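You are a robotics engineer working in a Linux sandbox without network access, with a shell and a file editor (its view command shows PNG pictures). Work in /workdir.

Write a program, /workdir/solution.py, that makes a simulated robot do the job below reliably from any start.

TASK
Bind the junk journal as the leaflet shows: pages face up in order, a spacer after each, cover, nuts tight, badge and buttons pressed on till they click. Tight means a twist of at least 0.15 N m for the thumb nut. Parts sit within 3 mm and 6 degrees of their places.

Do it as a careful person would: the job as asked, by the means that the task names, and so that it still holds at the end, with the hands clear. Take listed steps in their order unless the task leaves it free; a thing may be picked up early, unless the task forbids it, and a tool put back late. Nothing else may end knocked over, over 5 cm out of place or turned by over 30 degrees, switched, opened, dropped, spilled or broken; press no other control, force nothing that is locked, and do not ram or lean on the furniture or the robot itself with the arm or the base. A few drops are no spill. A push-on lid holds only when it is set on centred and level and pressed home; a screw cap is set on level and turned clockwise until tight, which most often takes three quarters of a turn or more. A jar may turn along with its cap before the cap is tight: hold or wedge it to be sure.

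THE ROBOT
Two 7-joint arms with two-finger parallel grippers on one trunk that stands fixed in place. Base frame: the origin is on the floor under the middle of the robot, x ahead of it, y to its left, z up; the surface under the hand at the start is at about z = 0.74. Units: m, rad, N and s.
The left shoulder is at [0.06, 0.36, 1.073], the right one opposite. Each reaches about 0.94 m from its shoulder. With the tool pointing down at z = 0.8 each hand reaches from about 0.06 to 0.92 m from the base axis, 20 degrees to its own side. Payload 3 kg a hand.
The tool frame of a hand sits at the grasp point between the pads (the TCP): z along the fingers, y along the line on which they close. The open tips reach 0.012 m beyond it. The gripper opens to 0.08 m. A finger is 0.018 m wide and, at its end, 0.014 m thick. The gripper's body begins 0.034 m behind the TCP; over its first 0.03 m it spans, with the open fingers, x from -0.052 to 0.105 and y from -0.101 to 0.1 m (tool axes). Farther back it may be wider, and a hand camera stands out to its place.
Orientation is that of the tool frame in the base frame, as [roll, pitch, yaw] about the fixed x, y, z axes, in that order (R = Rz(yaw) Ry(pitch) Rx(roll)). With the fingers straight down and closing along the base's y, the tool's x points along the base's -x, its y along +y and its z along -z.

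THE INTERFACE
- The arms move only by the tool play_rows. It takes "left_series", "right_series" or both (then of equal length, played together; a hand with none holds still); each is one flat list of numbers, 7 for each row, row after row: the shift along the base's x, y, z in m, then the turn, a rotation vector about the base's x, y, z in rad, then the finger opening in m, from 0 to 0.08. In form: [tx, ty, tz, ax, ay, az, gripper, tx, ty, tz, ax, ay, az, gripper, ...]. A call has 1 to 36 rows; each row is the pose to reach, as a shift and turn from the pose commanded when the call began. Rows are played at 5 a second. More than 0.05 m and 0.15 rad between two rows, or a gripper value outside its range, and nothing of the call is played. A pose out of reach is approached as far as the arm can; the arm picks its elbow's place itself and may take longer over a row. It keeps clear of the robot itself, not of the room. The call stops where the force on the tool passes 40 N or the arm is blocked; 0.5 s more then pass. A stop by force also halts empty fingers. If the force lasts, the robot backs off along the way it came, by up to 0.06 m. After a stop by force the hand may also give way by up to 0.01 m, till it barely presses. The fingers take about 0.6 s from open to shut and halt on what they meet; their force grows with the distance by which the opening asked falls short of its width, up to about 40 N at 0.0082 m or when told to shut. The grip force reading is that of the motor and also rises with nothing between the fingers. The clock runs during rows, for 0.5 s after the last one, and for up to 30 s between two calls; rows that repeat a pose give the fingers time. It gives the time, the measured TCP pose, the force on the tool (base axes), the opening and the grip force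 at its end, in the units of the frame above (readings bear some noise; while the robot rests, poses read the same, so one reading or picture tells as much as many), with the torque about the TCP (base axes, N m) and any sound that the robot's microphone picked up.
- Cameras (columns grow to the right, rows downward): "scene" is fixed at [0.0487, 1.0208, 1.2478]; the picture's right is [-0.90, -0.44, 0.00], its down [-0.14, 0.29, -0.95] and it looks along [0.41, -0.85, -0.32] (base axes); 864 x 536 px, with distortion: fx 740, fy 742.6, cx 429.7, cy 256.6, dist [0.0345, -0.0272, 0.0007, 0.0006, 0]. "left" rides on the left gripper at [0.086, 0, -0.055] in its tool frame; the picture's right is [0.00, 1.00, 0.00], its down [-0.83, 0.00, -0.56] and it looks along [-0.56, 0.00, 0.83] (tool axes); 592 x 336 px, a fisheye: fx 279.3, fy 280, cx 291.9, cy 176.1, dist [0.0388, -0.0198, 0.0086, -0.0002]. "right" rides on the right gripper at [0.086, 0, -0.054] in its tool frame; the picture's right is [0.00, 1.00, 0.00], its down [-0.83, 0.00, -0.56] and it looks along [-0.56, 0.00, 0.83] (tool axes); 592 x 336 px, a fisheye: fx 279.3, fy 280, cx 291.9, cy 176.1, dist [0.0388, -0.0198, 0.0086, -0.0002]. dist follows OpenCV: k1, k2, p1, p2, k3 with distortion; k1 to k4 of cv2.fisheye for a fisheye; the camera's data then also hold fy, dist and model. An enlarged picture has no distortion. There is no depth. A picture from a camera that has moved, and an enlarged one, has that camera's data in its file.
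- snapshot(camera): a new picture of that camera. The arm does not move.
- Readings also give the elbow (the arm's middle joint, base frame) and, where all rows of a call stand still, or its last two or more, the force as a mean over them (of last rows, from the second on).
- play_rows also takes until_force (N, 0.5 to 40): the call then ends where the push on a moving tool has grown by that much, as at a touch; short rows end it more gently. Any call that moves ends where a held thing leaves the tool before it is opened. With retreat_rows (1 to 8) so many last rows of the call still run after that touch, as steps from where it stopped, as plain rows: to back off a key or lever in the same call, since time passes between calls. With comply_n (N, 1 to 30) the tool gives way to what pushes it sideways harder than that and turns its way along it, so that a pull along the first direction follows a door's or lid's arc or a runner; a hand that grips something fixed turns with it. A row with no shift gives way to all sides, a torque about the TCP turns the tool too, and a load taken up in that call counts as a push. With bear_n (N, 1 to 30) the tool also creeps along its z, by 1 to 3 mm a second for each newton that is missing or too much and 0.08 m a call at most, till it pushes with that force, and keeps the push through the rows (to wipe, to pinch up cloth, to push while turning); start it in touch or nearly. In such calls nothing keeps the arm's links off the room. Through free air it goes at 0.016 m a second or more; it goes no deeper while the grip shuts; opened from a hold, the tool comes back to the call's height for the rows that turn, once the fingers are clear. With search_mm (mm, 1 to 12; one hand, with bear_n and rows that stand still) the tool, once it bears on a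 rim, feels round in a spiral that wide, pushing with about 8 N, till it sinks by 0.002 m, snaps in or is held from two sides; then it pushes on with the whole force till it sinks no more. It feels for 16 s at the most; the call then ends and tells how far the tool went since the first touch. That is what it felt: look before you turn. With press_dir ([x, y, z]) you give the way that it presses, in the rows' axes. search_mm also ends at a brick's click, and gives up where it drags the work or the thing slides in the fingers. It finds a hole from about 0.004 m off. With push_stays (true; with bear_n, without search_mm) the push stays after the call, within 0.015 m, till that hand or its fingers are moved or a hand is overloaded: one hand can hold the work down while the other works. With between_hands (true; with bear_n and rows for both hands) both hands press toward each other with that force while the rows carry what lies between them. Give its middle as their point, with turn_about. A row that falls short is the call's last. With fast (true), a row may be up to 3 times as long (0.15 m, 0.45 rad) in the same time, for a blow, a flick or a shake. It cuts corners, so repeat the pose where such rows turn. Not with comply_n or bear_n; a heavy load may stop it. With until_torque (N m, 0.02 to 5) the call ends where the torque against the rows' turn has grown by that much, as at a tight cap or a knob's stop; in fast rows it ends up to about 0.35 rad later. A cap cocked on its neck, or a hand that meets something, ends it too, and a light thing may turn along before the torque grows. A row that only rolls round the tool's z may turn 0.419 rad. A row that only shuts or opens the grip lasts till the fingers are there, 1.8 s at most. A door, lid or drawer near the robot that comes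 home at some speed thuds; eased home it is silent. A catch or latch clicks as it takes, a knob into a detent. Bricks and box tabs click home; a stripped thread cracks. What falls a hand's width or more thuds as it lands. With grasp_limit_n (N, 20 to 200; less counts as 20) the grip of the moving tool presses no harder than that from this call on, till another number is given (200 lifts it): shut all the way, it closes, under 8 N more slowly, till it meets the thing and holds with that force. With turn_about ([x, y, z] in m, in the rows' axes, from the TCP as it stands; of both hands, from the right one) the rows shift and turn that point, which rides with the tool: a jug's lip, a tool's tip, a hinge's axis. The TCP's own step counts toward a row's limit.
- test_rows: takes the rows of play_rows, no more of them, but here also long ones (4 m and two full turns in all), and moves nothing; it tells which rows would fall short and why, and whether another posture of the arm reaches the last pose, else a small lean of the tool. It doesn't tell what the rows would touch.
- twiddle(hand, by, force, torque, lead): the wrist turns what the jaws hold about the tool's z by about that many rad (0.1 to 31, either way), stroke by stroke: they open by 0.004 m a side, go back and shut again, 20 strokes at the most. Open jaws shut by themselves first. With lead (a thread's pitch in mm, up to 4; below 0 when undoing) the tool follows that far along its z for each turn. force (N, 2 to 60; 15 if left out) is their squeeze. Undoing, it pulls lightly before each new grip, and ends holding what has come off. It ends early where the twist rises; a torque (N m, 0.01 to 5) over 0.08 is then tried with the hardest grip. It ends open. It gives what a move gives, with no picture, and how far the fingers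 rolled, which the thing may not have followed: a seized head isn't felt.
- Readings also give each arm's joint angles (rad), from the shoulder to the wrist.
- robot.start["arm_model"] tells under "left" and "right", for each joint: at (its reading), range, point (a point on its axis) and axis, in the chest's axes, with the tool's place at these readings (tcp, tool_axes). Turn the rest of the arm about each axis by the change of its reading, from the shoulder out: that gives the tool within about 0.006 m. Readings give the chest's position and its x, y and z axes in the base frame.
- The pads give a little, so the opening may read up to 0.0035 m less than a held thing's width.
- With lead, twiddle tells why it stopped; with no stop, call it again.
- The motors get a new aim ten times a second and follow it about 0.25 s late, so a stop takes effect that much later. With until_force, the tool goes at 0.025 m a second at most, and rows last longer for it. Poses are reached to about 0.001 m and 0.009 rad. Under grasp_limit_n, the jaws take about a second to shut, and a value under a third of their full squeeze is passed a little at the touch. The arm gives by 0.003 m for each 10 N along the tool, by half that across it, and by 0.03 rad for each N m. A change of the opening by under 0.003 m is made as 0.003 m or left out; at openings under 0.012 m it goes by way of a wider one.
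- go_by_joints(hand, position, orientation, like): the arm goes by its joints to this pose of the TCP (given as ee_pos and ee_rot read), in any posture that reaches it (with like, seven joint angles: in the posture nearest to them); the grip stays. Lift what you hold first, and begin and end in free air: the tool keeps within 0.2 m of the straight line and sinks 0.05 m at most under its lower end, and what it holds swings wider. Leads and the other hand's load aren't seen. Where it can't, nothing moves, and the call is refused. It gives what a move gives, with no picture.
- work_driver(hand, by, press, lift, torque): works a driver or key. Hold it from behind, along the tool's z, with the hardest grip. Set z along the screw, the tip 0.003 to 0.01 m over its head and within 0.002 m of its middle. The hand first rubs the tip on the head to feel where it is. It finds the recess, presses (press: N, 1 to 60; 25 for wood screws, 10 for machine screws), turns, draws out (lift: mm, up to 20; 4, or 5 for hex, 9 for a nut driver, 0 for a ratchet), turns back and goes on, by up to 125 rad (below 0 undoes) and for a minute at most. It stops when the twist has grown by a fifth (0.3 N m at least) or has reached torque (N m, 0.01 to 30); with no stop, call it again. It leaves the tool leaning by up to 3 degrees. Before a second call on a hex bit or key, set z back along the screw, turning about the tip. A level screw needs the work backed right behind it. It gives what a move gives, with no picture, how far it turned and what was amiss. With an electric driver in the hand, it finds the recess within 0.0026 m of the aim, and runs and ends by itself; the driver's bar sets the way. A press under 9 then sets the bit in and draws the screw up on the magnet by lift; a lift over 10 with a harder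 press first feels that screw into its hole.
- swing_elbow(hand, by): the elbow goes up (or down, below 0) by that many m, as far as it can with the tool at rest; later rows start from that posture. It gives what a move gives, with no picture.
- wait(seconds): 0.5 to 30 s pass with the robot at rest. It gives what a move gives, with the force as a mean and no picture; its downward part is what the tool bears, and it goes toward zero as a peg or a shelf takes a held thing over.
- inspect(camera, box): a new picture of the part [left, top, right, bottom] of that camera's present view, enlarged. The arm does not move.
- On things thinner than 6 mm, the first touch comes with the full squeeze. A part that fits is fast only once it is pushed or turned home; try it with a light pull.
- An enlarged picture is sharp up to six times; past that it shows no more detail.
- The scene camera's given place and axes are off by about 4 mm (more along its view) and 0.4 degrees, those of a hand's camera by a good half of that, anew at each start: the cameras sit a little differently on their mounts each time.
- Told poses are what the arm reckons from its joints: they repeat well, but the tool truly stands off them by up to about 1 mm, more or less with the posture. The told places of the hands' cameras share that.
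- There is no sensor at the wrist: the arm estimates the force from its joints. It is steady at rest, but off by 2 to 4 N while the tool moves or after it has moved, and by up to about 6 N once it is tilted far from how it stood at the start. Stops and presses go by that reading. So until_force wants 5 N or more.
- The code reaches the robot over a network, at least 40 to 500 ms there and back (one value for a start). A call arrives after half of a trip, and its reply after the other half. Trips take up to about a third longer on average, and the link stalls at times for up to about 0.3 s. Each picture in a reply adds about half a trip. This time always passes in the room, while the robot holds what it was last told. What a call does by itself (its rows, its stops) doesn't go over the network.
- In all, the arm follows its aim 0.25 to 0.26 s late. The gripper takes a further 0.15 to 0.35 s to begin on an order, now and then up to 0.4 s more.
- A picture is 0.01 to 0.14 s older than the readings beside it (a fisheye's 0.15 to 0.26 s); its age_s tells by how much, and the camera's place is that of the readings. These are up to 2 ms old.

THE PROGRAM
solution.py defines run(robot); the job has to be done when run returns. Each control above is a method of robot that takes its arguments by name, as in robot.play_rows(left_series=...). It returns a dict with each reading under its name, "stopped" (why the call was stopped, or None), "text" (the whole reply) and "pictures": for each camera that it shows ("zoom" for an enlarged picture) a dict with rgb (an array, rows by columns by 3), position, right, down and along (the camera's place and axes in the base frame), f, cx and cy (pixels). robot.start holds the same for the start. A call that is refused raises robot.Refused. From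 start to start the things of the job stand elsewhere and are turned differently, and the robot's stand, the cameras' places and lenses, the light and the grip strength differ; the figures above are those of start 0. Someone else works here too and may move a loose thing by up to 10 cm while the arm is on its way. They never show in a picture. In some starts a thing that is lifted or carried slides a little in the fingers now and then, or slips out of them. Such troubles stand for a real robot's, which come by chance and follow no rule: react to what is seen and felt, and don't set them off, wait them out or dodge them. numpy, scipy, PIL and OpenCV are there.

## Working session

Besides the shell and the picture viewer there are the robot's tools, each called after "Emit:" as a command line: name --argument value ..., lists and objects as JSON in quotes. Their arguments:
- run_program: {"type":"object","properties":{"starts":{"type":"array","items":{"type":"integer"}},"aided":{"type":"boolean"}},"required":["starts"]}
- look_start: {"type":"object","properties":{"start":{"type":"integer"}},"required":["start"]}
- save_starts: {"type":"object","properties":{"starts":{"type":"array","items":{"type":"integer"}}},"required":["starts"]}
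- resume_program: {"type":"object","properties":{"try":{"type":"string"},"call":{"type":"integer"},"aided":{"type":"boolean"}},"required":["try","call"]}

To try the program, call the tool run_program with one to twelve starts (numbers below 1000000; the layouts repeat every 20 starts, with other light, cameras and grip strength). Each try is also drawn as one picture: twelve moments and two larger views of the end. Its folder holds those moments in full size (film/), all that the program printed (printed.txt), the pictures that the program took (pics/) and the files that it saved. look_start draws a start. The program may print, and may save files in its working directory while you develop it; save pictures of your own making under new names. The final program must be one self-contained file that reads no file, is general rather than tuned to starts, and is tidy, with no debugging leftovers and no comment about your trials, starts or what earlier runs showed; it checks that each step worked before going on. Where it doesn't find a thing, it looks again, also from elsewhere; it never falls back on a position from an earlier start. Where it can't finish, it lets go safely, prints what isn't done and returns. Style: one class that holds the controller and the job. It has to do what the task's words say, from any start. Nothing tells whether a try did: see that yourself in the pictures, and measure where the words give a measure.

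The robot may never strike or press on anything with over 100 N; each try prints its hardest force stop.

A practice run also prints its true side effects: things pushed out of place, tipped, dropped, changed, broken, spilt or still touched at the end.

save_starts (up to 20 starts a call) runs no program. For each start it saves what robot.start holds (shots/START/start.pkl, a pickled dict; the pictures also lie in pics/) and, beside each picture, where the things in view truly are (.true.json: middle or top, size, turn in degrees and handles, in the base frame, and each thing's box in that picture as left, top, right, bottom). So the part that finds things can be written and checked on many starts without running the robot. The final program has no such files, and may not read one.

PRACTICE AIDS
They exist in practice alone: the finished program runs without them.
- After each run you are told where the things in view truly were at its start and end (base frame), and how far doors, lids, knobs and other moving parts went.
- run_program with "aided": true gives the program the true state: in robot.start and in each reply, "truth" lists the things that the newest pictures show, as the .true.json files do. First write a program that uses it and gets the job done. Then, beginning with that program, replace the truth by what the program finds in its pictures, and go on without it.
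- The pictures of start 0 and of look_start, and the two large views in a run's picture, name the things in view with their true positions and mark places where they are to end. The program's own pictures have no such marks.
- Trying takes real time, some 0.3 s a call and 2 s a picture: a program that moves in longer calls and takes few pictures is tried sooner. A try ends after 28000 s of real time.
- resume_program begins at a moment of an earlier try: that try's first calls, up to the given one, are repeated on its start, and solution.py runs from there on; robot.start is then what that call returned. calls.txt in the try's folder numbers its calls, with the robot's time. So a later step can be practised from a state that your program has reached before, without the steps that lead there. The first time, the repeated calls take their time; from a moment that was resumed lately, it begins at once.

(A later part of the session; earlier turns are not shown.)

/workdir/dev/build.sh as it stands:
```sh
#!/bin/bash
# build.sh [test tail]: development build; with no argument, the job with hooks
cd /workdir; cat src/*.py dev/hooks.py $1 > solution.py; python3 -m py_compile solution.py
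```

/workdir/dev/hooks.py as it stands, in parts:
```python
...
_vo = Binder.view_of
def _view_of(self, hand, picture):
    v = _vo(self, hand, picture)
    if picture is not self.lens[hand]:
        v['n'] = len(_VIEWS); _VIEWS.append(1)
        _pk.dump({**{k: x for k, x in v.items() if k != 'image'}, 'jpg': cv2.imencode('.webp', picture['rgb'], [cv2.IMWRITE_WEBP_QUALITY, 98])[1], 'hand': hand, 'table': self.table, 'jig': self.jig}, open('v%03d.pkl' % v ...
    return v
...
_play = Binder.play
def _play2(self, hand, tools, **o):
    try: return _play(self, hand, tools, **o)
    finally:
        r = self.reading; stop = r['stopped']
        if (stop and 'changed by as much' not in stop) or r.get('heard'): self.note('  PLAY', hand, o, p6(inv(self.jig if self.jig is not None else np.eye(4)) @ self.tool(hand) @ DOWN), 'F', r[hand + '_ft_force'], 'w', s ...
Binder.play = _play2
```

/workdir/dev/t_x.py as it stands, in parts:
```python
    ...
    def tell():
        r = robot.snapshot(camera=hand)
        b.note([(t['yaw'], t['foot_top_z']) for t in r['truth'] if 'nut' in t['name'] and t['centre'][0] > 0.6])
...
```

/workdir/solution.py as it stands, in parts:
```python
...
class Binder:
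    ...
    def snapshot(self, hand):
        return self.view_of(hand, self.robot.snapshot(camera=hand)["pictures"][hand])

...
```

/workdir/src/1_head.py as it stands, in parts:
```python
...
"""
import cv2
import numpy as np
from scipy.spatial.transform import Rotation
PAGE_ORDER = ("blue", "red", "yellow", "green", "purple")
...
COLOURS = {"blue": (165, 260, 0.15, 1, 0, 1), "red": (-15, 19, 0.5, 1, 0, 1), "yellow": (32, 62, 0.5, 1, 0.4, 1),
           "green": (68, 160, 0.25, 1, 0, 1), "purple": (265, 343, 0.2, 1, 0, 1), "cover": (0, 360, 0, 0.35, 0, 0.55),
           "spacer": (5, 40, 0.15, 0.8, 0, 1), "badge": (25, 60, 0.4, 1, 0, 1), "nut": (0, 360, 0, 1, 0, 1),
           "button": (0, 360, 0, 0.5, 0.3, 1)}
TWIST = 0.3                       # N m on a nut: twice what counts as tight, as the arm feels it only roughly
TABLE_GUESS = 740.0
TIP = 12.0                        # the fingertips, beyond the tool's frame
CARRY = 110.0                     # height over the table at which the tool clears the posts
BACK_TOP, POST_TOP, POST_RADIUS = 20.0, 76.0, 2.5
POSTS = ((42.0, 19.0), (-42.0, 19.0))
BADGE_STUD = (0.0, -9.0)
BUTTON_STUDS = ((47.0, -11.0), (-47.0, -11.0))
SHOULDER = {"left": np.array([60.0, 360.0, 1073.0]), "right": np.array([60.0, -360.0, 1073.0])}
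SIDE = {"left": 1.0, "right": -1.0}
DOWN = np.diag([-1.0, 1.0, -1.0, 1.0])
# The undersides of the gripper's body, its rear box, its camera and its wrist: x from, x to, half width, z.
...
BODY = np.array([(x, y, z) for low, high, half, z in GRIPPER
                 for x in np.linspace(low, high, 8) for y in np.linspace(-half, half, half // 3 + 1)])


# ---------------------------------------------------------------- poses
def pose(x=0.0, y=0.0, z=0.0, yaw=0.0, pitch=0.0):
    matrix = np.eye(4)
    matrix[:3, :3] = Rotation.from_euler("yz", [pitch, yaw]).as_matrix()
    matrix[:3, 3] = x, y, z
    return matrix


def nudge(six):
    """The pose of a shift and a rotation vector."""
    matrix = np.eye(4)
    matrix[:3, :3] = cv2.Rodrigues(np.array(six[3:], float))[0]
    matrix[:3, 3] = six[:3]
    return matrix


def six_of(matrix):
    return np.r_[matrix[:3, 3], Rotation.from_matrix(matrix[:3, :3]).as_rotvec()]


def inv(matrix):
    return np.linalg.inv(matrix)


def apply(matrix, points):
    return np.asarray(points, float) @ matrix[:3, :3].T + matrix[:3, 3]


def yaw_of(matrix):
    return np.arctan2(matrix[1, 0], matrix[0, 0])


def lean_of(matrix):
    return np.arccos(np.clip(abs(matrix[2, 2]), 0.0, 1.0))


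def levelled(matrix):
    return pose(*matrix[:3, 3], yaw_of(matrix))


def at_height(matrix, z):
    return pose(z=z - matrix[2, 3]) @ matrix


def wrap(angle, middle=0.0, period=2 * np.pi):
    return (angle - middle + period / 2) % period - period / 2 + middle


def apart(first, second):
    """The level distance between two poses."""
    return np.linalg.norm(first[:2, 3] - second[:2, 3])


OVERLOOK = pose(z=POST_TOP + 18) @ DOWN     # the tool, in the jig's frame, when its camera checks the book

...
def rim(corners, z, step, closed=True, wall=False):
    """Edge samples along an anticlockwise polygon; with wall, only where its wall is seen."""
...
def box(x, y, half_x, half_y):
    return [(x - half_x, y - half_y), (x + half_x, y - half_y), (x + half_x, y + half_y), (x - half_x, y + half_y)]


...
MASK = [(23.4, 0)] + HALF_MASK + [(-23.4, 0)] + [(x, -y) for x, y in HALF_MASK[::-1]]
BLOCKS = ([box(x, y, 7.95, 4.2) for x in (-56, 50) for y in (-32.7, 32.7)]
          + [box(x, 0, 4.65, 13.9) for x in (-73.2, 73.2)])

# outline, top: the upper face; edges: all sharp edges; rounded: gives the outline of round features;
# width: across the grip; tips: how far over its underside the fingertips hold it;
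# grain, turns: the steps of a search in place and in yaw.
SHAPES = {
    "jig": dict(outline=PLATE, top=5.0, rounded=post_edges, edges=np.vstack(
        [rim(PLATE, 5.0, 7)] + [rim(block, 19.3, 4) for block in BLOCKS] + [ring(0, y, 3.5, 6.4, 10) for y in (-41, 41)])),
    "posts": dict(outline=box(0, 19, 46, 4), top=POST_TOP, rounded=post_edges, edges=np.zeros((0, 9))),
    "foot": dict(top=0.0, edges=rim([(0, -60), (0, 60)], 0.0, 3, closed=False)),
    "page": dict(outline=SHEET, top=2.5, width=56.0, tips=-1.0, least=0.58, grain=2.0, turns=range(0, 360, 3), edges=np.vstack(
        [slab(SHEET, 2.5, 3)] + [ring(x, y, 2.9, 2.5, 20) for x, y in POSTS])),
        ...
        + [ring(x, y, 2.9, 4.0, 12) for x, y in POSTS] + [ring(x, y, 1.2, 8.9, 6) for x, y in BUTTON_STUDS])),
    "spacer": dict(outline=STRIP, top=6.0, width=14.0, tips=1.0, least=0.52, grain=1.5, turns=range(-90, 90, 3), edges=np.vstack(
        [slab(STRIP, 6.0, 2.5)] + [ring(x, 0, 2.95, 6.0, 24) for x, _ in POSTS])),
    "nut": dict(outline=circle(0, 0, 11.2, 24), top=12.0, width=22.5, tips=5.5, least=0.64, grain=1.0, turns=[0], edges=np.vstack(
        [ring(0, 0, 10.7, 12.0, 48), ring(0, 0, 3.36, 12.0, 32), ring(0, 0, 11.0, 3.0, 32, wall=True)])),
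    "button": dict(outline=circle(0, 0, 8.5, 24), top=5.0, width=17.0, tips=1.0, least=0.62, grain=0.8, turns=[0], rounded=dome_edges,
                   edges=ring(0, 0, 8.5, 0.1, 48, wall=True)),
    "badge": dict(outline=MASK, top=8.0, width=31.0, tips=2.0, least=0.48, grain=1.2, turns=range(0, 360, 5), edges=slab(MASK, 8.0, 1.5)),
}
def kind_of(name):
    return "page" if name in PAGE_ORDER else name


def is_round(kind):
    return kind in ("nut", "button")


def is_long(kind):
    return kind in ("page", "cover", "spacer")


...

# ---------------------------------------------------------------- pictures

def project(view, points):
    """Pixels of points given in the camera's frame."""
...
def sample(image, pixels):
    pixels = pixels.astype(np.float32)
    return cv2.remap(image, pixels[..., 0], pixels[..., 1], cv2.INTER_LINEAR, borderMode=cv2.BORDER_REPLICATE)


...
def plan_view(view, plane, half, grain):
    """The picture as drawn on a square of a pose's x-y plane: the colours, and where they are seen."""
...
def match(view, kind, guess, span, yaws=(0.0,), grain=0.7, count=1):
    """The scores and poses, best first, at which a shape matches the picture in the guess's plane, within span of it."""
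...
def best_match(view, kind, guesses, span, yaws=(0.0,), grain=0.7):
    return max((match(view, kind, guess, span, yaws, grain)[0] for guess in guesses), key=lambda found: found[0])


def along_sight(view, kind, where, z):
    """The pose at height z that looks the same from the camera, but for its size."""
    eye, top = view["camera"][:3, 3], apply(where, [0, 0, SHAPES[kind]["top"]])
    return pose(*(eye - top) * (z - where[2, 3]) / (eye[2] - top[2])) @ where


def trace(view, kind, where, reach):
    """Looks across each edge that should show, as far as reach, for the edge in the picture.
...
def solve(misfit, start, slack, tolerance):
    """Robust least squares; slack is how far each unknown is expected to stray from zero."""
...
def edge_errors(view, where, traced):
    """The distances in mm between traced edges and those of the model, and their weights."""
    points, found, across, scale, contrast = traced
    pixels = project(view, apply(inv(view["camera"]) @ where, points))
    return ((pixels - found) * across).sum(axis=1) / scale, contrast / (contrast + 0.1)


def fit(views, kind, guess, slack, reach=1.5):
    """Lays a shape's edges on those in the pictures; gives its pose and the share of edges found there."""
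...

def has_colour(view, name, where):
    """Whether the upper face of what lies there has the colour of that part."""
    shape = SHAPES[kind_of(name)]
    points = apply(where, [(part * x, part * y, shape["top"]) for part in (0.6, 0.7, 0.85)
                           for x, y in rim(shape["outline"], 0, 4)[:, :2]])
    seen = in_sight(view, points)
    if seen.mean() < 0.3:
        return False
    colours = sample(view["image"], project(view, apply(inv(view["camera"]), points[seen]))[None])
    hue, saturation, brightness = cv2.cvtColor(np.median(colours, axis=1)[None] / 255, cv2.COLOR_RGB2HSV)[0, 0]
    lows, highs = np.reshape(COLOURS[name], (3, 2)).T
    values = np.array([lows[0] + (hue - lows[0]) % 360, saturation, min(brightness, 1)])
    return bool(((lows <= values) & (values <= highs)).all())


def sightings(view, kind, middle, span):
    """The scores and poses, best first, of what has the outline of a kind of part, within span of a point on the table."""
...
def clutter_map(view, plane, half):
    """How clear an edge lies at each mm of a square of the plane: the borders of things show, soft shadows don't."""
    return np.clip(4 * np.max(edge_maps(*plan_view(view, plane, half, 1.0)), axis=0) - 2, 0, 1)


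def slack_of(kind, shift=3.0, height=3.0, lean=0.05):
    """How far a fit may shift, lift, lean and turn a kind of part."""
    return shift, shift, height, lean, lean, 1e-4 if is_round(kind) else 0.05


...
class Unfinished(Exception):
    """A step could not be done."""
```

View /workdir/dev/v.png

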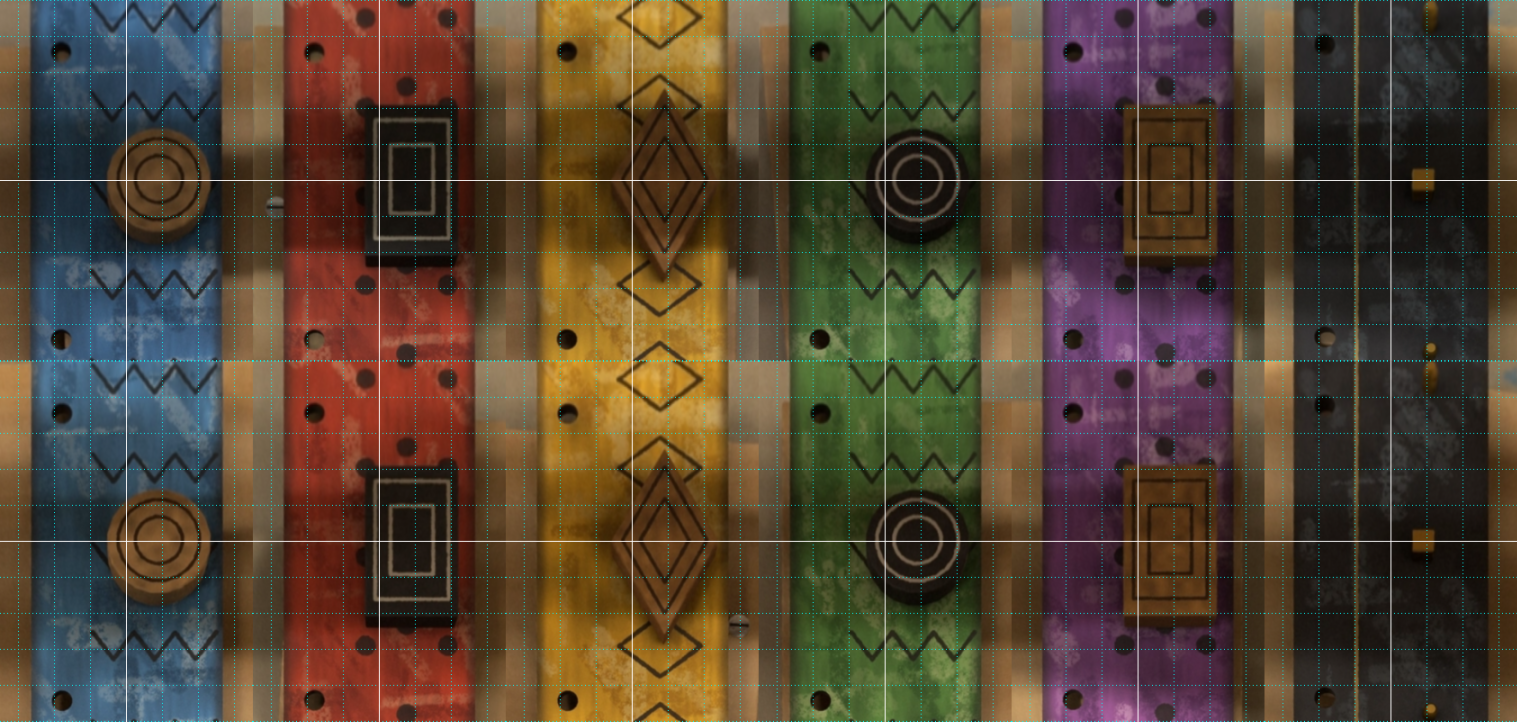

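```bash
cd /workdir; mkdir -p old; cp -r src old/src_016; cat > src/2_ctrl.py <<'EOF'

class Binder:
    """The controller of both arms and the job. One hand works at a time; the other is parked."""

    def __init__(self, robot):
        self.robot = robot
        self.reading = robot.start
        self.mounts, self.lenses = {}, robot.start["pictures"]
        for self.hand in ("right", "left"):
            axes = np.array(robot.start["arm_model"][self.hand]["tool_axes"]) @ robot.start["chest axes"]
            tool = self.tool()
            tool[:3, :3] = Rotation.from_matrix(axes.T).as_matrix()
            self.mounts[self.hand] = inv(tool) @ told_camera(self.lenses[self.hand])
        self.mount_errors = {hand: np.eye(4) for hand in SIDE}
        self.opening = 80.0
        self.heard = ""
        self.table = TABLE_GUESS
        self.jig, self.jig_for = None, {}
        self.play_in_jig = np.eye(4)      # the loose back cover, in the jig's frame
        self.stack_top = BACK_TOP
        self.leaflet = pose(x=160)        # its foot, in the jig's frame: close behind until it has been seen
        self.hints = {name: [] for name in COLOURS}
        self.held = None                  # the part in the fingers, in the tool's frame
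        self.grip_width = None
        self.resting_place = None         # where that part can be put down

    # ------------------------------------------------------------ arms

    def tool(self):
        tool = pose(*np.multiply(self.reading[self.hand + "_ee_pos"], 1000))
        tool[:3, :3] = Rotation.from_euler("xyz", self.reading[self.hand + "_ee_rot"]).as_matrix()
        return tool

    def width(self):
        return 1000 * self.reading[self.hand + "_width"]

    def heading(self, tool):
        return heading(self.hand, tool)

    def play(self, tools, **options):
        """Plays one row for each tool pose; gives the reason of a stop, if any."""
        start = self.tool()
        series = []
        for tool in tools:
            turn = Rotation.from_matrix(tool[:3, :3] @ start[:3, :3].T).as_rotvec()
            series += [*(tool[:3, 3] - start[:3, 3]) / 1000, *turn, self.opening / 1000]
        self.reading = self.robot.play_rows(**{self.hand + "_series": [float(value) for value in series]}, **options)
        self.heard += str(self.reading.get("heard", ""))
        if self.held is not None and self.width() < 0.6 * self.grip_width:
            self.held = None
            raise Slipped
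        return self.reading["stopped"]

    def move(self, *goals, pace=40.0, rest=1, **options):
        """Goes along straight lines through the goals, by pace mm a row; gives the reason of a stop, if any."""
        tools, last = [], self.tool()
        for goal in goals:
            turn = self.heading(goal) - self.heading(last)
            lean = six_of(inv(last) @ pose(yaw=-turn) @ goal)[3:]
            shift = goal[:3, 3] - last[:3, 3]
            count = int(max(np.linalg.norm(shift) / pace, (abs(turn) + np.linalg.norm(lean)) / 0.13)) + 1
            for part in np.arange(1, count + 1) / count:
                tool = pose(yaw=part * turn) @ last @ nudge([0, 0, 0, *(part * lean)])
                tool[:3, 3] = last[:3, 3] + part * shift
                tools.append(tool)
            last = goal
        while tools:
            count = 20 if abs(self.heading(last) - self.heading(self.tool())) > 2.5 else 30
            rows, tools = tools[:count], tools[count:]
            stop = self.play(rows + ([] if tools else [last] * rest), **options)
            if stop:
                return stop
        return None

    def settle(self, goal):
        """Goes to the goal and takes out what the arm fell short by."""
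        for _ in range(4):
            self.move(goal, pace=15.0, rest=2)
            error = six_of(inv(goal) @ self.tool())
            if np.linalg.norm(error[:2]) < 0.3 and abs(error[2]) < 0.5 and np.linalg.norm(error[3:]) < 0.004:
                break

    def lower(self, goal, force=8):
        """Goes straight on to the goal, slowly at the end, or until it touches; gives the way that is left."""
        back = self.tool()[:3, 3] - goal[:3, 3]
        back /= np.linalg.norm(back)
        before, left = np.inf, (self.tool() - goal)[:3, 3] @ back
        while left < before - 0.8:
            goals = [pose(*way * back) @ goal for way in (7.5, 6.0, 4.5, 3.0, 1.5) if way < left - 0.7]
            stop = self.move(*goals, goal, pace=5.0, until_force=force)
            before, left = left, (self.tool() - goal)[:3, 3] @ back
            if not stop:
                break
        return left

    def lift(self, height, pace=10.0):
        self.move(pose(z=height) @ self.tool(), pace=pace, rest=0)

    def travel(self, goal):
        """Goes up, over and down to the goal, clear of the posts."""
        start, safe = self.tool(), self.table + CARRY
        goals = [goal]
        if apart(start, goal) > 15 or abs(self.heading(goal) - self.heading(start)) > 0.3:
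            goals = [at_height(tool, safe) for tool in (start, goal) if tool[2, 3] < safe - 3] + goals
        self.move(*goals, rest=3)

    def feel(self, spot):
        """Sets the left fingertip of the open hand on a spot; gives how far over it the touch comes."""
        self.opening = 80.0
        tool = spot @ pose(y=-40, z=TIP) @ DOWN
        self.move(at_height(tool, max(self.tool()[2, 3], tool[2, 3] + 10)), pace=10.0, rest=3)
        rise = self.lower(pose(z=-4) @ tool, force=6) - 4
        self.note("touch", rise)
        self.lift(10)
        return rise

    def set_fingers(self, opening):
        self.opening = opening
        self.play([self.tool()] * 3)

    def park(self):
        self.opening = 80.0
        self.travel(pose(350, 430 * SIDE[self.hand], self.table + 280) @ DOWN)

    def use(self, hand):
        """Gets the other arm out of the way, and takes the jig's place as this arm reckons it."""
        if hand != self.hand:
            self.park()
            self.hand = hand
        if hand in self.jig_for:
            self.jig = self.jig_for[hand]
            self.table = self.jig[2, 3]

    # ------------------------------------------------------------ cameras

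    def view_of(self, picture):
        told = told_camera(picture)
        return dict(camera=told @ self.mount_errors[self.hand], tool=told @ inv(self.mounts[self.hand]),
                    opening=self.width(), image=cv2.GaussianBlur(picture["rgb"].astype(np.float32), (0, 0), 0.7),
                    fx=picture["f"], fy=picture.get("fy", picture["f"]), cx=picture["cx"], cy=picture["cy"],
                    dist=picture.get("dist"))

    def close_up(self, points):
        """An enlarged picture that takes in these points."""
        lens = self.view_of(self.lenses[self.hand])
        camera = self.tool() @ self.mounts[self.hand] @ self.mount_errors[self.hand]
        pixels = project(lens, apply(inv(camera), points))
        size = np.array(lens["image"].shape[1::-1])
        middle = np.clip((pixels.min(axis=0) + pixels.max(axis=0)) / 2, 30, size - 30)
        half = np.maximum(np.ptp(pixels, axis=0) / 2, 40)
        corners = np.r_[np.maximum(middle - half, 0), np.minimum(middle + half, size)]
        reply = self.robot.inspect(camera=self.hand, box=[int(value) for value in corners])
        return self.view_of(reply["pictures"]["zoom"])

    def close_up_of(self, kind, where, margin=6.0):
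        shape = SHAPES[kind]
        half_x, half_y = np.abs(shape["outline"]).max(axis=0) + margin
        return self.close_up(apply(where, [(x, y, shape["top"]) for x, y in box(0, 0, half_x, half_y)]))

    def aim(self, point, distance, yaw=0.0, pitch=0.6):
        """Points the camera at a point, from straight above as far as pitch (0.6) and the arm's reach allow."""
        for lean in np.arange(pitch, -0.31, -0.1):
            tool = pose(yaw=yaw, pitch=lean) @ DOWN
            tool[:3, 3] = point - apply(tool @ self.mounts[self.hand], [0, 0, distance])
            if in_reach(self.hand, tool):
                break
        self.opening = 80.0
        self.travel(tool)

    # ------------------------------------------------------------ the jig

    def find_jig(self):
        for x, y in ((580, -130), (480, -250), (680, -50), (580, -350), (580, 100)):
            self.use("right" if y < 0 else "left")
            self.aim(np.array([x, y, self.table]), 410)
            view = self.view_of(self.robot.snapshot(camera=self.hand)["pictures"][self.hand])
            _, guess = match(view, "jig", pose(x, y, self.table), 230, np.radians(np.arange(-24, 25, 3)), grain=2.0)[0]
            view = self.close_up_of("jig", guess, margin=25)
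            _, guess = match(view, "jig", guess, 12, np.radians(np.arange(-3, 3.1, 0.5)))[0]
            guess, share = fit([view], "jig", guess, slack_of("jig"))
            if share > 0.6:
                self.jig = at_height(levelled(guess), self.table)
                return
        raise Unfinished("the jig with the back cover was not found")

    def calibrate(self, hand):
        """Finds how the camera sits on the hand, and where this arm meets the jig, from several sides."""
        self.use(hand)
        middle, yaw = apply(self.jig, [0, 0, 25]), yaw_of(self.jig)
        looks = []
        for turn, pitch in ((0.0, 0.6), (0.9, 0.2), (-0.9, 0.2), (0.0, -0.15), (0.0, None)):
            if pitch is None:
                self.travel(self.jig @ OVERLOOK)
            else:
                self.aim(middle, 235, yaw + turn, pitch)
            view = self.close_up_of("jig", self.jig)
            _, guess = match(view, "jig", self.jig, 10, np.radians(np.arange(-1.5, 1.6, 0.5)))[0]
            where, share = fit([view], "jig", guess, slack_of("jig"))
            if share > 0.6:
                looks.append((view["camera"], inv(view["camera"]) @ where))
        if len(looks) < 4 or share <= 0.6:
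            raise Unfinished("the %s camera could not be calibrated on the jig" % hand)

        def misfit(values):
            jig = self.jig @ nudge(values[6:])
            errors = np.hstack([six_of(inv(jig) @ camera @ nudge(values[:6]) @ seen) * [1, 1, 1, 300, 300, 300]
                                for camera, seen in looks])
            return errors, np.ones_like(errors)

        slack = [2.5] * 3 + [0.005] * 3 + [8, 8, 3, 5e-4, 5e-4, 0.03]
        values = solve(misfit, solve(misfit, np.zeros(12), slack, 3.0), slack, 0.4)
        mount_error = nudge(values[:6])
        camera, seen = looks[-1]
        tips = camera @ mount_error @ seen @ pose(y=SPINE, z=POST_TOP)
        jig = levelled(tips) @ pose(y=-SPINE, z=-POST_TOP)
        self.note("calibrated", hand, values * ([1] * 3 + [1000] * 3 + [1] * 3 + [1000] * 3), six_of(jig), misfit(values)[0].std())

        # A touch on the back cover tells how the heights that the camera gives stand to the fingertips.
        rise = self.feel(jig @ pose(y=7, z=BACK_TOP))
        if abs(rise) > 3.5:
            raise Unfinished("the back cover was not felt where it was seen")
        self.mount_errors[hand] = inv(self.mounts[hand]) @ pose(z=-rise) @ self.mounts[hand] @ mount_error
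        self.jig_for[hand] = pose(z=rise) @ jig
        self.use(hand)
EOF
cat > src/3_job.py <<'EOF'

    # ------------------------------------------------------------ finding parts

    def book(self):
        """The frame of the back cover with its posts."""
        return self.jig @ self.play_in_jig

    def hand_for(self, spot):
        hands = ["left", "right"] if apply(inv(self.jig), spot)[1] > 95 else ["right", "left"]
        return next((hand for hand in hands if in_reach(hand, pose(*spot) @ pose(z=30) @ DOWN)), hands[0])

    def look(self, spot):
        """An enlarged picture of the table round a spot, from above."""
        self.aim(spot, 380, yaw_of(self.jig))
        return self.close_up([spot + (x, y, 0) for x, y in box(0, 0, 170, 170)])

    def loose_parts(self, view, kind, spot):
        """The names and poses of the parts of a kind that lie round a spot, those of the book left out."""
        parts = []
        for score, where in sightings(view, kind, np.r_[spot[:2], self.table], 170):
            x, y, _ = apply(inv(self.jig), where[:3, 3])
            names = [name for name in COLOURS if kind_of(name) == kind and has_colour(view, name, where)]
            self.note("  sighting", kind, names, score, six_of(inv(self.jig) @ where))
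            if names and x < 200 and (abs(x) > 72 or abs(y) > 40):
                parts.append((names[0], where))
        return parts

    def find(self, name, mistaken):
        """Looks where such a part was seen, then all over the table; gives the picture and the part's pose."""
        kind = kind_of(name)
        first = {"page": (50, 200), "cover": (50, -200), "spacer": (-140, 200)}.get(kind, (-110, -110))
        sweep = sorted(((x, y, 0) for x in (-140, 50) for y in range(-460, 461, 230)),
                       key=lambda spot: np.hypot(spot[0] - first[0], spot[1] - first[1]))
        sweep = list(apply(self.jig, sweep + [(-45, y, 0) for y in range(-345, 346, 230)]))
        for _ in range(25):
            if not self.hints[name] and not sweep:
                break
            spot = (self.hints[name] or sweep).pop(0)
            self.use(self.hand_for(spot))
            view = self.look(spot)
            parts = [(other, where) for other, where in self.loose_parts(view, kind, spot)
                     if sum(apart(where, wrong) < 10 for wrong in mistaken) < 2]
            near = [where for other, where in parts if other == name and apart(where, pose(*spot)) < 110
                    and self.hand_for(where[:3, 3]) == self.hand][:1]
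            for other, where in parts:
                hints = [hint for hint in self.hints[other] if apart(where, pose(*hint)) > 20]
                self.hints[other] = hints if near and where is near[0] else hints + [at_height(where, self.table)[:3, 3]]
            if near:
                return view, near[0]
        raise Unfinished("the %s was not found" % name)

    def pin_down(self, name, view, where):
        """The pose of a part that was seen from above, from a second picture close by; None if it isn't there."""
        kind = kind_of(name)
        close = self.close_up_of(kind, where, margin=12)
        yaws = np.radians([0] if is_round(kind) else np.arange(-3, 3.1, 0.75))
        guesses = [along_sight(view, kind, where, where[2, 3] + rise) for rise in (-4, 0, 4)]
        score, guess = best_match(close, kind, guesses, 6, yaws, 0.45)
        if is_long(kind):
            guess, share = fit([close], kind, guess, slack_of(kind))
        else:
            height = min(np.arange(self.table, self.table + 25, 0.5), key=lambda z: apart(
                along_sight(view, kind, where, z), along_sight(close, kind, guess, z)))
            guess = along_sight(close, kind, guess, self.table if height < self.table + 3 else height)
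            guess, share = fit([close], kind, guess, slack_of(kind, height=0.05, lean=0.01))
        self.note("pinned", name, score, share, six_of(inv(where) @ guess))
        if share < 0.65 or (kind == "page" and not has_colour(close, name, guess)):
            return None
        return levelled(guess) if lean_of(guess) < 0.02 else guess

    def find_leaflet(self, view, where):
        """Notes the nearest long straight edge behind a part that lies far back."""
        x, y, _ = apply(inv(self.jig), where[:3, 3])
        if x > 75:
            lines = match(view, "foot", self.jig @ pose(max(x, 115) + 80, y), 65, np.radians(range(-20, 21)), 1.0, count=40)
            feet = [inv(self.jig) @ line for score, line in lines if score > 0.55] + [pose(x + 140, y)]
            self.leaflet = max(feet, key=lambda foot: apply(inv(foot), [x, y, 0])[0])
            self.note("leaflet", six_of(self.leaflet), lines[0][0])

    # ------------------------------------------------------------ taking parts

    def headroom(self, tool, opening=80.0):
        """How far the gripper stays from the book and the blocks round it, and from the leaflet that leans behind."""
        points = np.vstack([BODY] + [(FINGER + [0, opening / 2, 0]) * [1, side, 1] for side in (-1, 1)])
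        x, y, z = apply(inv(self.book()) @ tool, points).T
        radius = POST_RADIUS if self.stack_top < POST_TOP - 12 else 12.0
        gaps = [np.maximum([abs(x) - 68, abs(y) - 28, z - self.stack_top], 0),
                np.maximum([abs(x) - 26, abs(y + 9) - 15, z - self.stack_top - 5], 0)]
        gaps += [np.maximum([abs(x - at_x) - half_x, abs(y - at_y) - half_y, z - BLOCK_TOP], 0) for at_x, at_y, half_x, half_y in BLOCKS]
        gaps += [np.maximum([np.hypot(x - post_x, y - post_y) - radius, z - POST_TOP - 3], 0) for post_x, post_y in POSTS]
        x, _, z = apply(inv(self.jig @ self.leaflet) @ tool, BODY).T
        return min(np.linalg.norm(gap, axis=0).min() for gap in gaps), np.min(0.5 * z - x)

    def choose_grip(self, name, view, where, blocked):
        """The grip with most room: the tool's pose on the part, the width there, and whether the part can be fitted so."""
        kind = kind_of(name)
        self.find_leaflet(view, where)
        clutter = clutter_round(view, kind, where)
        best, best_cost = None, np.inf
        for jaws, width, ready, price in grips_of(name):
            fingers = apply(jaws, [(x, side * y, 0) for x in range(-10, 11, 2) for y in width / 2 + np.arange(1, 20, 2)
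                                   for side in (-1, 1)])
            price += (30 if is_long(kind) else 100) * sample(clutter, fingers[None, :, 1::-1] + 100).mean()
            price += 30 * sum(np.linalg.norm((where @ jaws - other)[:2, 3]) < 15 and abs(width - other_width) < 9
                              and abs(wrap(yaw_of(inv(other) @ where @ jaws), 0, np.pi)) < 0.45 for other, other_width in blocked)
            for pitch in (0.0, -0.35, 0.35):
                grip = jaws @ pose(-4 * np.sign(pitch), 0, 5.5 * abs(pitch), 0, pitch) @ pose(z=TIP) @ DOWN
                to_book, to_leaflet = self.headroom(where @ grip, width + 8)
                cost = (price + (0 if ready and not pitch else 10 if is_long(kind) else 7) + 8 * abs(pitch)
                        + 0.7 * abs(self.heading(where @ grip) - yaw_of(self.jig))
                        + 0.2 * max(0, 10 - to_book) + 0.15 * max(0, 10 - to_leaflet))
                if cost < best_cost and to_book > (1 if is_long(kind) else 4) and in_reach(self.hand, where @ grip):
                    best, best_cost = (grip, width, ready and not pitch), cost
        self.note("grip", best and (six_of(best[0] @ DOWN), best[1:]), best_cost)
        return best

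    def free_place(self, kind):
        """A place on the bare table where a part has room for the fingers on both sides."""
        spot = apply(self.jig, [-150, -130, 0])
        plane = pose(*spot, yaw_of(self.jig))
        view = self.look(spot)
        colours, seen = plan_view(view, plane, 170, 1.0)
        brightness = colours.sum(axis=2)
        clutter = clutter_map(view, plane, 170) + (~seen | (brightness < 0.5 * np.median(brightness[seen])))
        half_x, half_y = np.abs(SHAPES[kind]["outline"]).max(axis=0).astype(int) + (15, 32)
        crowding = cv2.blur(clutter.astype(np.float32), (2 * half_y + 1, 2 * half_x + 1))
        places = [(crowding[170 + x, 170 + y] + 2e-5 * np.hypot(x, y), x, y) for x in range(-40, 61, 10) for y in range(-110, 111, 10)]
        for _, x, y in sorted(places):
            place = plane @ pose(x, y)
            tool = place @ pose(z=TIP) @ DOWN
            if in_reach(self.hand, tool) and min(self.headroom(tool)) > 25:
                return place
        raise Unfinished("there is no room to put the %s down" % kind)

    def close_on(self, kind, where, grip, width):
        """Goes down round a part and grips it; tells whether it is held."""
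        goal = where @ grip
        self.settle(at_height(goal, max(goal[2, 3] + 15, self.table + TIP + 28)))
        left = self.lower(goal)
        self.note("  left over", left)
        if left > max(1.5, SHAPES[kind]["top"] - SHAPES[kind]["tips"] - 2.6):
            return False
        if self.reading["stopped"]:
            self.lift(0.5)
        self.set_fingers(0.0)
        self.note("  width", self.width(), self.reading[self.hand + "_finger_force"])
        if not (0.6 * width if kind == "badge" else width - 4) < self.width() < width + 2:
            self.set_fingers(width + 8)
            return False
        self.held, self.grip_width = inv(self.tool()) @ where, self.width()
        return True

    def release(self):
        """Opens the fingers a little and draws them off the part."""
        self.held = None
        self.set_fingers(min(self.width() + 8, 80.0))
        self.lift(12, pace=6.0)

    def put_down(self, name):
        """Lays the part in the hand on its resting place."""
        goal = self.resting_place @ inv(self.held)
        if not in_reach(self.hand, goal) or abs(wrap(self.heading(goal), yaw_of(self.jig))) > 3.2:
            goal = self.resting_place @ pose(yaw=0.8 * SIDE[self.hand]) @ inv(self.held)
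        self.hints[name].insert(0, at_height(self.resting_place, self.table)[:3, 3])
        self.travel(pose(z=30) @ goal)
        self.lower(goal, force=6)
        self.release()

    def fetch(self, name):
        """Finds a part and takes it so that it can be fitted."""
        kind, blocked, mistaken, bench = kind_of(name), [], [], None
        for _ in range(12):
            view, where = self.find(name, mistaken)
            choice = self.choose_grip(name, view, where, blocked)
            if choice is None:
                mistaken += [where, where]
                continue
            grip, width, ready = choice
            if not ready and bench is None:
                bench = self.free_place(kind)
            self.opening = width + 8
            above = pose(z=45) @ where @ grip
            self.travel(above)
            self.hints[name].insert(0, at_height(where, self.table)[:3, 3])
            if np.linalg.norm(six_of(inv(above) @ self.tool()) * [1, 1, 1, 50, 50, 50]) > 6:
                blocked.append((where @ grip @ DOWN, width))
                continue
            pinned = self.pin_down(name, view, where)
            if pinned is None:
                mistaken.append(where)
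                continue
            if not self.close_on(kind, pinned, grip, width):
                blocked.append((pinned @ grip @ DOWN, width))
                self.move(above, pace=15.0)
                continue
            self.hints[name].pop(0)
            self.resting_place = pinned if ready else bench
            if is_round(kind) or kind == "spacer":
                turn = pose(yaw=round(yaw_of(grip @ DOWN) / np.pi) * np.pi if kind == "spacer" else yaw_of(grip @ DOWN))
                self.held, self.resting_place = self.held @ turn, self.resting_place @ (turn if ready else np.eye(4))
            self.lift(15, pace=5.0)
            if ready:
                return
            self.put_down(name)
            blocked, bench = [], None
        raise Unfinished("the %s could not be picked up" % name)

    def measure_hold(self, kind):
        """Where the part sits in the fingers now; None if the picture doesn't tell."""
        view = self.close_up_of(kind, self.tool() @ self.held, margin=6 if is_long(kind) else 10)
        guess = view["tool"] @ self.held
        slack = slack_of(kind) if is_long(kind) else slack_of(kind, 2.0, 1.0, 0.03)
        where, share = fit([view], kind, guess, slack)
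        if share < 0.92:
            starts = [match(view, kind, guess @ pose(z=drop, pitch=pitch), 10, grain=0.5)[0]
                      for drop in (2, 0, -2, -4) for pitch in np.radians(range(-18, 19, 3))]
            fits = [fit([view], kind, start, slack, reach=1.0) for _, start in sorted(starts, key=lambda item: -item[0])[:5]]
            other = max(fits, key=lambda item: clearness(view, kind, item[0]))
            if clearness(view, kind, other[0]) > clearness(view, kind, where) + 0.04:
                where, share = other
        self.note("held", six_of(DOWN @ inv(view["tool"]) @ where) * [1, 1, 1, 57.3, 57.3, 57.3], share, clearness(view, kind, where))
        return inv(view["tool"]) @ where if share > 0.7 else None

    def line_up(self, name, hover):
        """Brings the part in the hand to a pose, going by how it sits in the fingers; puts it down if that is askew."""
        kind = kind_of(name)
        high = at_height(hover, max(hover[2, 3], self.table + CARRY - TIP))
        if apart(self.tool() @ self.held, hover) > 10:
            self.travel(high @ inv(self.held))
        for look in range(3):
            before, held = self.held, self.measure_hold(kind)
            self.held = before if held is None else held
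            if held is None or lean_of(held) > 0.15 or abs(held[0, 3]) > (16 if is_long(kind) else 6):
                self.put_down(name)
                return False
            change = np.linalg.norm(six_of(inv(before) @ held) * [1, 1, 1, 40, 40, 40])
            if look and change < 0.5 and np.linalg.norm((self.tool() @ held - hover)[:3, 3]) < 0.6:
                break
            self.settle(hover @ inv(held))
        return True

    # ------------------------------------------------------------ fitting parts

    def is_seen(self, name, place):
        """Looks at the book from above, notes where its posts stand, and tells whether the part lies at its place."""
        kind = kind_of(name)
        self.move(at_height(self.tool(), max(self.tool()[2, 3], self.table + POST_TOP + 18)), pace=20.0, rest=0)
        self.opening = 80.0
        self.travel(self.jig @ OVERLOOK)
        if is_long(kind):
            view = self.close_up(apply(self.book(), [(x, y, z) for x, y in box(0, 0, 74, 34) for z in (self.stack_top, POST_TOP)]))
            posts, share = fit([view], "posts", self.book(), (0.5, 0.5, 1e-3, 1e-5, 1e-5, 0.005), reach=1.0)
            self.note("posts", six_of(inv(self.jig) @ posts), share)
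            if share > 0.7:
                self.play_in_jig = levelled(inv(self.jig) @ posts)
        else:
            view = self.close_up_of(kind, self.book() @ place)
        where, share = fit([view], kind, self.book() @ place, (0.3, 0.3, 0.2, 0.002, 0.002, 0.004), reach=0.8)
        error = six_of(inv(self.book() @ place) @ where)
        self.note("seen?", name, error * [1, 1, 1, 57.3, 57.3, 57.3], share, clearness(view, kind, where))
        return share > 0.65 and np.linalg.norm(error[:3]) < 2 and (kind != "page" or has_colour(view, name, where))

    def is_fitted(self, name, place):
        """Whether the part is at its place: by sight, and where that leaves doubt by a light press on the spine."""
        kind = kind_of(name)
        if kind != "spacer" and self.is_seen(name, place):
            return True
        if not is_long(kind):
            return False
        if apart(self.tool(), self.book()) > 25:
            self.travel(self.jig @ OVERLOOK)
        return abs(self.feel(self.book() @ pose(y=SPINE + 2, z=place[2, 3] + SHAPES[kind]["top"] - 0.6))) < 1.4

    def set_on_posts(self, name, place, least_tips):
        """Lowers the part in the hand over the posts, as far as it goes with the fingertips least_tips over its place."""
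        for _ in range(4):
            seat = self.book() @ place
            if not self.line_up(name, at_height(seat, self.table + POST_TOP + 5)):
                return False
            goal = seat @ inv(self.held)
            self.lower(at_height(goal, max(goal[2, 3] + 0.3, seat[2, 3] + least_tips + TIP)), force=8 if is_long(kind_of(name)) else 6)
            height = (self.tool() @ self.held)[2, 3] - self.table
            self.note("  down at", height, place[2, 3])
            if height < POST_TOP - 3.5:
                return True
            self.lift(7, pace=4.0)
        self.put_down(name)
        return False

    def thread(self, name, place):
        """Slides the page, spacer or cover in the hand down the posts; the fingers stay over the ornament below."""
        if self.set_on_posts(name, place, 6.0 if name == "spacer" else 0.3):
            self.release()

    def screw_on(self, name, place):
        """Sets the nut in the hand on its post and turns it until it is tight."""
        twist = min(TWIST, TWIST_PER_GRIP * self.reading[self.hand + "_finger_force"])
        if not self.set_on_posts(name, place, 0.0):
            return
        self.held = None
        self.set_fingers(34.0)
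        turned, stops = 0.0, 0
        for _ in range(12):
            # The fingertips pass over the button's stud.
            self.settle(pose(*(self.book() @ place)[:3, 3], yaw_of(self.tool() @ DOWN)) @ pose(z=7.0 + TIP) @ DOWN)
            self.reading = self.robot.twiddle(hand=self.hand, by=3.0 if stops else 10.0, force=40, torque=twist, lead=0.8)
            self.opening = self.width()
            self.note("  twiddle", twist, six_of(inv(self.book() @ place) @ self.tool() @ DOWN), self.reading["text"].split("fingers rolled")[-1].replace("\n", " ")[:90])
            stops += "twist" in str(self.reading["stopped"]) or "too hard" in str(self.reading["stopped"])
            if stops == 2:
                break
        self.release()
        if stops < 2 or not self.is_seen(name, place):
            raise Unfinished("the nut did not come down tight")

    def press_on(self, name, place):
        """Presses the badge or button in the hand onto its stud until it clicks."""
        for _ in range(4):
            seat = self.book() @ place
            if not self.line_up(name, pose(z=11) @ seat):
                return
            self.heard = ""
            self.lower(seat @ inv(self.held), force=6)
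            self.note("  down at", six_of(inv(seat) @ self.tool() @ self.held))
            for force in (12, 21, 30):
                if "snap" not in self.heard:
                    self.play([self.tool()] * 8, bear_n=force)
                    self.note("  pressed", force, six_of(inv(seat) @ self.tool() @ self.held), self.heard)
            if "snap" in self.heard:
                self.release()
                return
            self.lift(8, pace=4.0)
        self.put_down(name)

    def add(self, name, place, method):
        """Fetches a part and fits it by the method, until it is found at its place."""
        for _ in range(7):
            self.note("=====", name)
            try:
                self.fetch(name)
                method(name, place)
            except Slipped:
                self.note("SLIPPED", six_of(inv(self.jig) @ self.tool() @ DOWN), self.reading["stopped"])
                self.hints[name].insert(0, at_height(self.tool(), self.table)[:3, 3])
                self.release()
            if apart(self.tool(), self.book() @ place) < 70 and self.is_fitted(name, place):
                return
        raise Unfinished("the %s could not be fitted" % name)

    def steps(self):
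        """The parts in the leaflet's order: name, place on the book, method."""
        height = BACK_TOP
        for name in [name for page in PAGE_ORDER for name in (page, "spacer")] + ["cover"]:
            yield name, pose(0, SPINE if name == "spacer" else 0, height), self.thread
            height += SHAPES[kind_of(name)]["top"]
        for x, y in POSTS:
            yield "nut", pose(x, y, height), self.screw_on
        yield "badge", pose(*BADGE_STUD, height), self.press_on
        for x, y in BUTTON_STUDS:
            # Turned so, the fingers pass between the nut and the badge.
            yield "button", pose(x, y, height, -0.87 * np.sign(x)), self.press_on

    def bind(self):
        steps = list(self.steps())
        try:
            self.find_jig()
            for hand in ("right", "left"):
                self.calibrate(hand)
            while steps:
                name, place, method = steps[0]
                self.add(name, place, method)
                if method == self.thread:
                    self.stack_top = place[2, 3] + SHAPES[kind_of(name)]["top"]
                steps.pop(0)
            print("The journal is bound.")
        except (Unfinished, self.robot.Refused) as trouble:
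            print("Stopped: %s. Not fitted: %s." % (trouble, ", ".join(step[0] for step in steps)))
            with contextlib.suppress(Slipped):
                if self.held is not None:
                    self.put_down(steps[0][0])
        self.park()


def run(robot):
    Binder(robot).bind()
EOF
python3 - <<'EOF'
p='src/1_head.py'; s=open(p).read()
s=s.replace('import cv2\n','import contextlib\n\nimport cv2\n')
s=s.replace('''TWIST = 0.3                       # N m on a nut: twice what counts as tight, as the arm feels it only roughly
''','''TWIST = 0.3                       # N m on a nut: twice what counts as tight, as the arm feels it only roughly,
TWIST_PER_GRIP = 0.008            # but no more than this for each N of grip, or the pads slip
''')
s=s.replace('''BACK_TOP, POST_TOP, POST_RADIUS = 20.0, 76.0, 2.5
POSTS = ((42.0, 19.0), (-42.0, 19.0))
''','''BLOCK_TOP, BACK_TOP, POST_TOP, POST_RADIUS = 19.3, 20.0, 76.0, 2.5
SPINE = 19.0
POSTS = ((42.0, SPINE), (-42.0, SPINE))
''')
s=s.replace('''BUTTON_STUDS = ((47.0, -11.0), (-47.0, -11.0))
''','''BUTTON_STUDS = ((47.0, -11.0), (-47.0, -11.0))
# The length and width of the raised piece that each page has where the cover has the badge's stud.
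ORNAMENTS = {"blue": (29, 29), "red": (42, 26), "yellow": (52, 26), "green": (29, 29), "purple": (42, 26), "cover": (5.7, 5.7)}
''')
s=s.replace('''for y in np.linspace(-half, half, half // 3 + 1)])
''','''for y in np.linspace(-half, half, half // 3 + 1)])
FINGER = np.array([(x, y * (14.5 + 0.25 * up), TIP - up) for x in (-9, -3, 3, 9) for y in (0, 0.5, 1) for up in range(0, 46, 5)])
''')
s=s.replace('''OVERLOOK = pose(''','''def heading(hand, tool):
    """The tool's yaw, unwrapped to the range through which that wrist turns."""
    return wrap(yaw_of(tool @ DOWN), -1.4 * SIDE[hand])


def in_reach(hand, tool):
    wrist = tool[:3, 3] - 207 * tool[:3, 2] - SHOULDER[hand]
    roll = SIDE[hand] * (heading(hand, tool) - np.arctan2(wrist[1], wrist[0]))
    return np.linalg.norm(wrist) < 795 and -3.3 < roll < 1.75


OVERLOOK = pose(''')
s=s.replace('''BLOCKS = ([box(x, y, 7.95, 4.2) for x in (-56, 50) for y in (-32.7, 32.7)]
          + [box(x, 0, 4.65, 13.9) for x in (-73.2, 73.2)])''','''BLOCKS = [(x, y, 7.95, 4.2) for x in (-56, 50) for y in (-32.7, 32.7)] + [(x, 0, 4.65, 13.9) for x in (-73.2, 73.2)]''')
s=s.replace("[rim(block, 19.3, 4) for block in BLOCKS]","[rim(box(*block), BLOCK_TOP, 4) for block in BLOCKS]")
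s=s.replace('''# ---------------------------------------------------------------- pictures

''','''def grips_of(name):
    """The ways to grip a part: the pose between the fingertips, the width, whether it can be fitted so, and a price."""
    kind = kind_of(name)
    shape = SHAPES[kind]
    for turn in np.radians(range(0, 360, 180 if is_long(kind) else 10)):
        across = np.array(shape["outline"]) @ (-np.sin(turn), np.cos(turn))
        for shift in {"page": (0, -10, 10, -45, 45), "cover": (0, -10, 10, -45, 45), "spacer": (0, -50, 50)}.get(kind, (0,)):
            ready = abs(shift) < 12 and (turn == 0 or kind == "spacer" or is_round(kind))
            jaws = pose(yaw=turn) @ pose(shift, (across.max() + across.min()) / 2, shape["tips"])
            yield jaws, np.ptp(across), ready, 0.12 * abs(shift)
    if name in ORNAMENTS:
        for quarter in range(4):
            yield pose(*BADGE_STUD, shape["top"] + 1, quarter * np.pi / 2), ORNAMENTS[name][1 - quarter % 2], False, 1 + 2 * (quarter % 2)


# ---------------------------------------------------------------- pictures

def told_camera(picture):
    camera = pose(*np.multiply(picture["position"], 1000))
    camera[:3, :3] = Rotation.from_matrix(np.c_[picture["right"], picture["down"], picture["along"]]).as_matrix()
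    return camera


''')
s=s.replace('''def has_colour(view''','''def clearness(view, kind, where):
    """Like the share of edges that a fit finds, but a faint edge counts for little."""
    traced = trace(view, kind, where, 0.25)
    if traced is None:
        return 0.0
    errors, weights = edge_errors(view, where, traced)
    return float(np.mean(weights * (abs(errors) < np.maximum(0.3, 0.9 / traced[3]))))


def has_colour(view''')
s=s.replace('''def slack_of(''','''def clutter_round(view, kind, where):
    """The clutter within 100 mm of a part, in its frame, without the part itself."""
    shape = SHAPES[kind]
    outline = np.c_[shape["outline"], np.zeros(len(shape["outline"]))]
    eye = apply(inv(where), view["camera"][:3, 3])
    shadow = np.vstack([outline, eye + (outline - eye) * eye[2] / (eye[2] - shape["top"])])[:, 1::-1]
    own = cv2.fillConvexPoly(np.zeros((201, 201), np.uint8), cv2.convexHull(np.round(shadow + 100).astype(np.int32)), 1)
    clutter = clutter_map(view, where, 100) * (cv2.distanceTransform(1 - own, cv2.DIST_L2, 3) > 3.5)
    return cv2.GaussianBlur(clutter, (0, 0), 2.0)


def slack_of(''')
s=s.replace(", width=56.0","").replace(", width=14.0","").replace(", width=22.5","").replace(", width=17.0","").replace(", width=31.0","")
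s=s.replace("# width: across the grip; tips:","# tips:")
open(p,'w').write(s)
p='dev/hooks.py'; s=open(p).read()
s=s.replace('''def _view_of(self, hand, picture):
    v = _vo(self, hand, picture)
    if picture is not self.lens[hand]:''','''def _view_of(self, picture):
    v = _vo(self, picture); hand = self.hand
    if picture is not self.lenses[hand]:''')
s=s.replace('''def _play2(self, hand, tools, **o):
    try: return _play(self, hand, tools, **o)''','''def _play2(self, tools, **o):
    hand = self.hand
    try: return _play(self, tools, **o)''')
s=s.replace("self.tool(hand)","self.tool()").replace("self.width(hand)","self.width()").replace("'jig': self.jig}","'jig': self.jig, 'stack_top': self.stack_top}")
open(p,'w').write(s)
EOF
dev/build.sh; python3 -m pyflakes solution.py 2>&1 | head; grep -n '"width"' src/*.py
```

```text
python3.13: No module named pyflakes
```

```bash
cd /workdir; python3 - <<'EOF'
p='src/3_job.py'; s=open(p).read()
s=s.replace('''        return abs(self.feel(self.book() @ pose(y=SPINE + 2, z=place[2, 3] + SHAPES[kind]["top"] - 0.6))) < 1.4
''','''        rise = self.feel(self.book() @ pose(y=SPINE + 2, z=place[2, 3] + SHAPES[kind]["top"] - 0.5))
        return abs(rise) < (2.5 if kind == "spacer" else 1.4)
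''')
s=s.replace("        turned, stops = 0.0, 0\n","        stops = 0\n")
open(p,'w').write(s)
EOF
cat > dev/t_short.py <<'EOF'
_steps = Binder.steps
Binder.steps = lambda self: list(_steps(self))[:3]
EOF
cat > dev/names.py <<'EOF'
import ast, builtins, sys, symtable
src = open(sys.argv[1]).read(); tree = ast.parse(src); top = symtable.symtable(src, 'x', 'exec')
known = {s.get_name() for s in top.get_symbols() if s.is_assigned() or s.is_imported() or s.is_namespace()} | set(dir(builtins))
used = set()
def walk(t):
    for s in t.get_symbols():
        if s.is_global() and s.is_referenced():
            used.add(s.get_name())
            if s.get_name() not in known: print('undefined', s.get_name(), 'in', t.get_name())
        if t.get_type() == 'function' and s.is_local() and not s.is_referenced() and s.get_name() not in ('_', 'self', '.0') and not any(
            s.get_name() in c.get_identifiers() for c in t.get_children()): print('unused local', s.get_name(), 'in', t.get_name())
    for c in t.get_children(): walk(c)
walk(top)
print('unused globals', sorted(known - set(dir(builtins)) - used))
cls = [n for n in tree.body if isinstance(n, ast.ClassDef) and n.name == 'Binder'][0]
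meth = {n.name: n for n in cls.body if isinstance(n, ast.FunctionDef)}
attrs = [n for n in ast.walk(cls) if isinstance(n, ast.Attribute) and getattr(n.value, 'id', '') == 'self']
stored = {n.attr for n in attrs if isinstance(n.ctx, ast.Store)}; loaded = {n.attr for n in attrs if isinstance(n.ctx, ast.Load)}
print('unknown attrs', loaded - stored - set(meth), 'never read', (stored | set(meth)) - loaded)
funcs = {n.name: n for n in tree.body if isinstance(n, ast.FunctionDef)}
for n in ast.walk(tree):
    if isinstance(n, ast.Call) and not any(isinstance(a, ast.Starred) for a in n.args):
        if isinstance(n.func, ast.Attribute) and getattr(n.func.value, 'id', '') == 'self' and n.func.attr in meth: f, k = meth[n.func.attr], 1
        elif isinstance(n.func, ast.Name) and n.func.id in funcs: f, k = funcs[n.func.id], 0
        else: continue
        most = len(f.args.args) - k; least = most - len(f.args.defaults)
        if (len(n.args) > most and not f.args.vararg) or len(n.args) + len(n.keywords) < least: print('bad call', f.name, 'line', n.lineno)
EOF
cat src/*.py > /tmp/all.py; python3 dev/names.py /tmp/all.py; dev/build.sh dev/t_short.py
```

```text
unused local z in rim
unused local facing in rim
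unused local drop in post_edges
unused local rays in in_sight
unused local side in in_sight
unused local seen in edge_maps
unused local xx in edge_maps
unused local xy in edge_maps
unused local yy in edge_maps
unused local slopes in edge_maps
unused local eye in match
unused local maps in match
unused local where in misfit
unused local shape in has_colour
unused local middle in sightings
unused local span in sightings
unused local shape in sightings
unused local safe in travel
unused local jig in misfit
unused local mistaken in find
unused local opening in headroom
unused local radius in headroom
unused local crowding in free_place
unused globals ['_', 'run']
unknown attrs {'note'} never read {'__init__', 'bind'}
```

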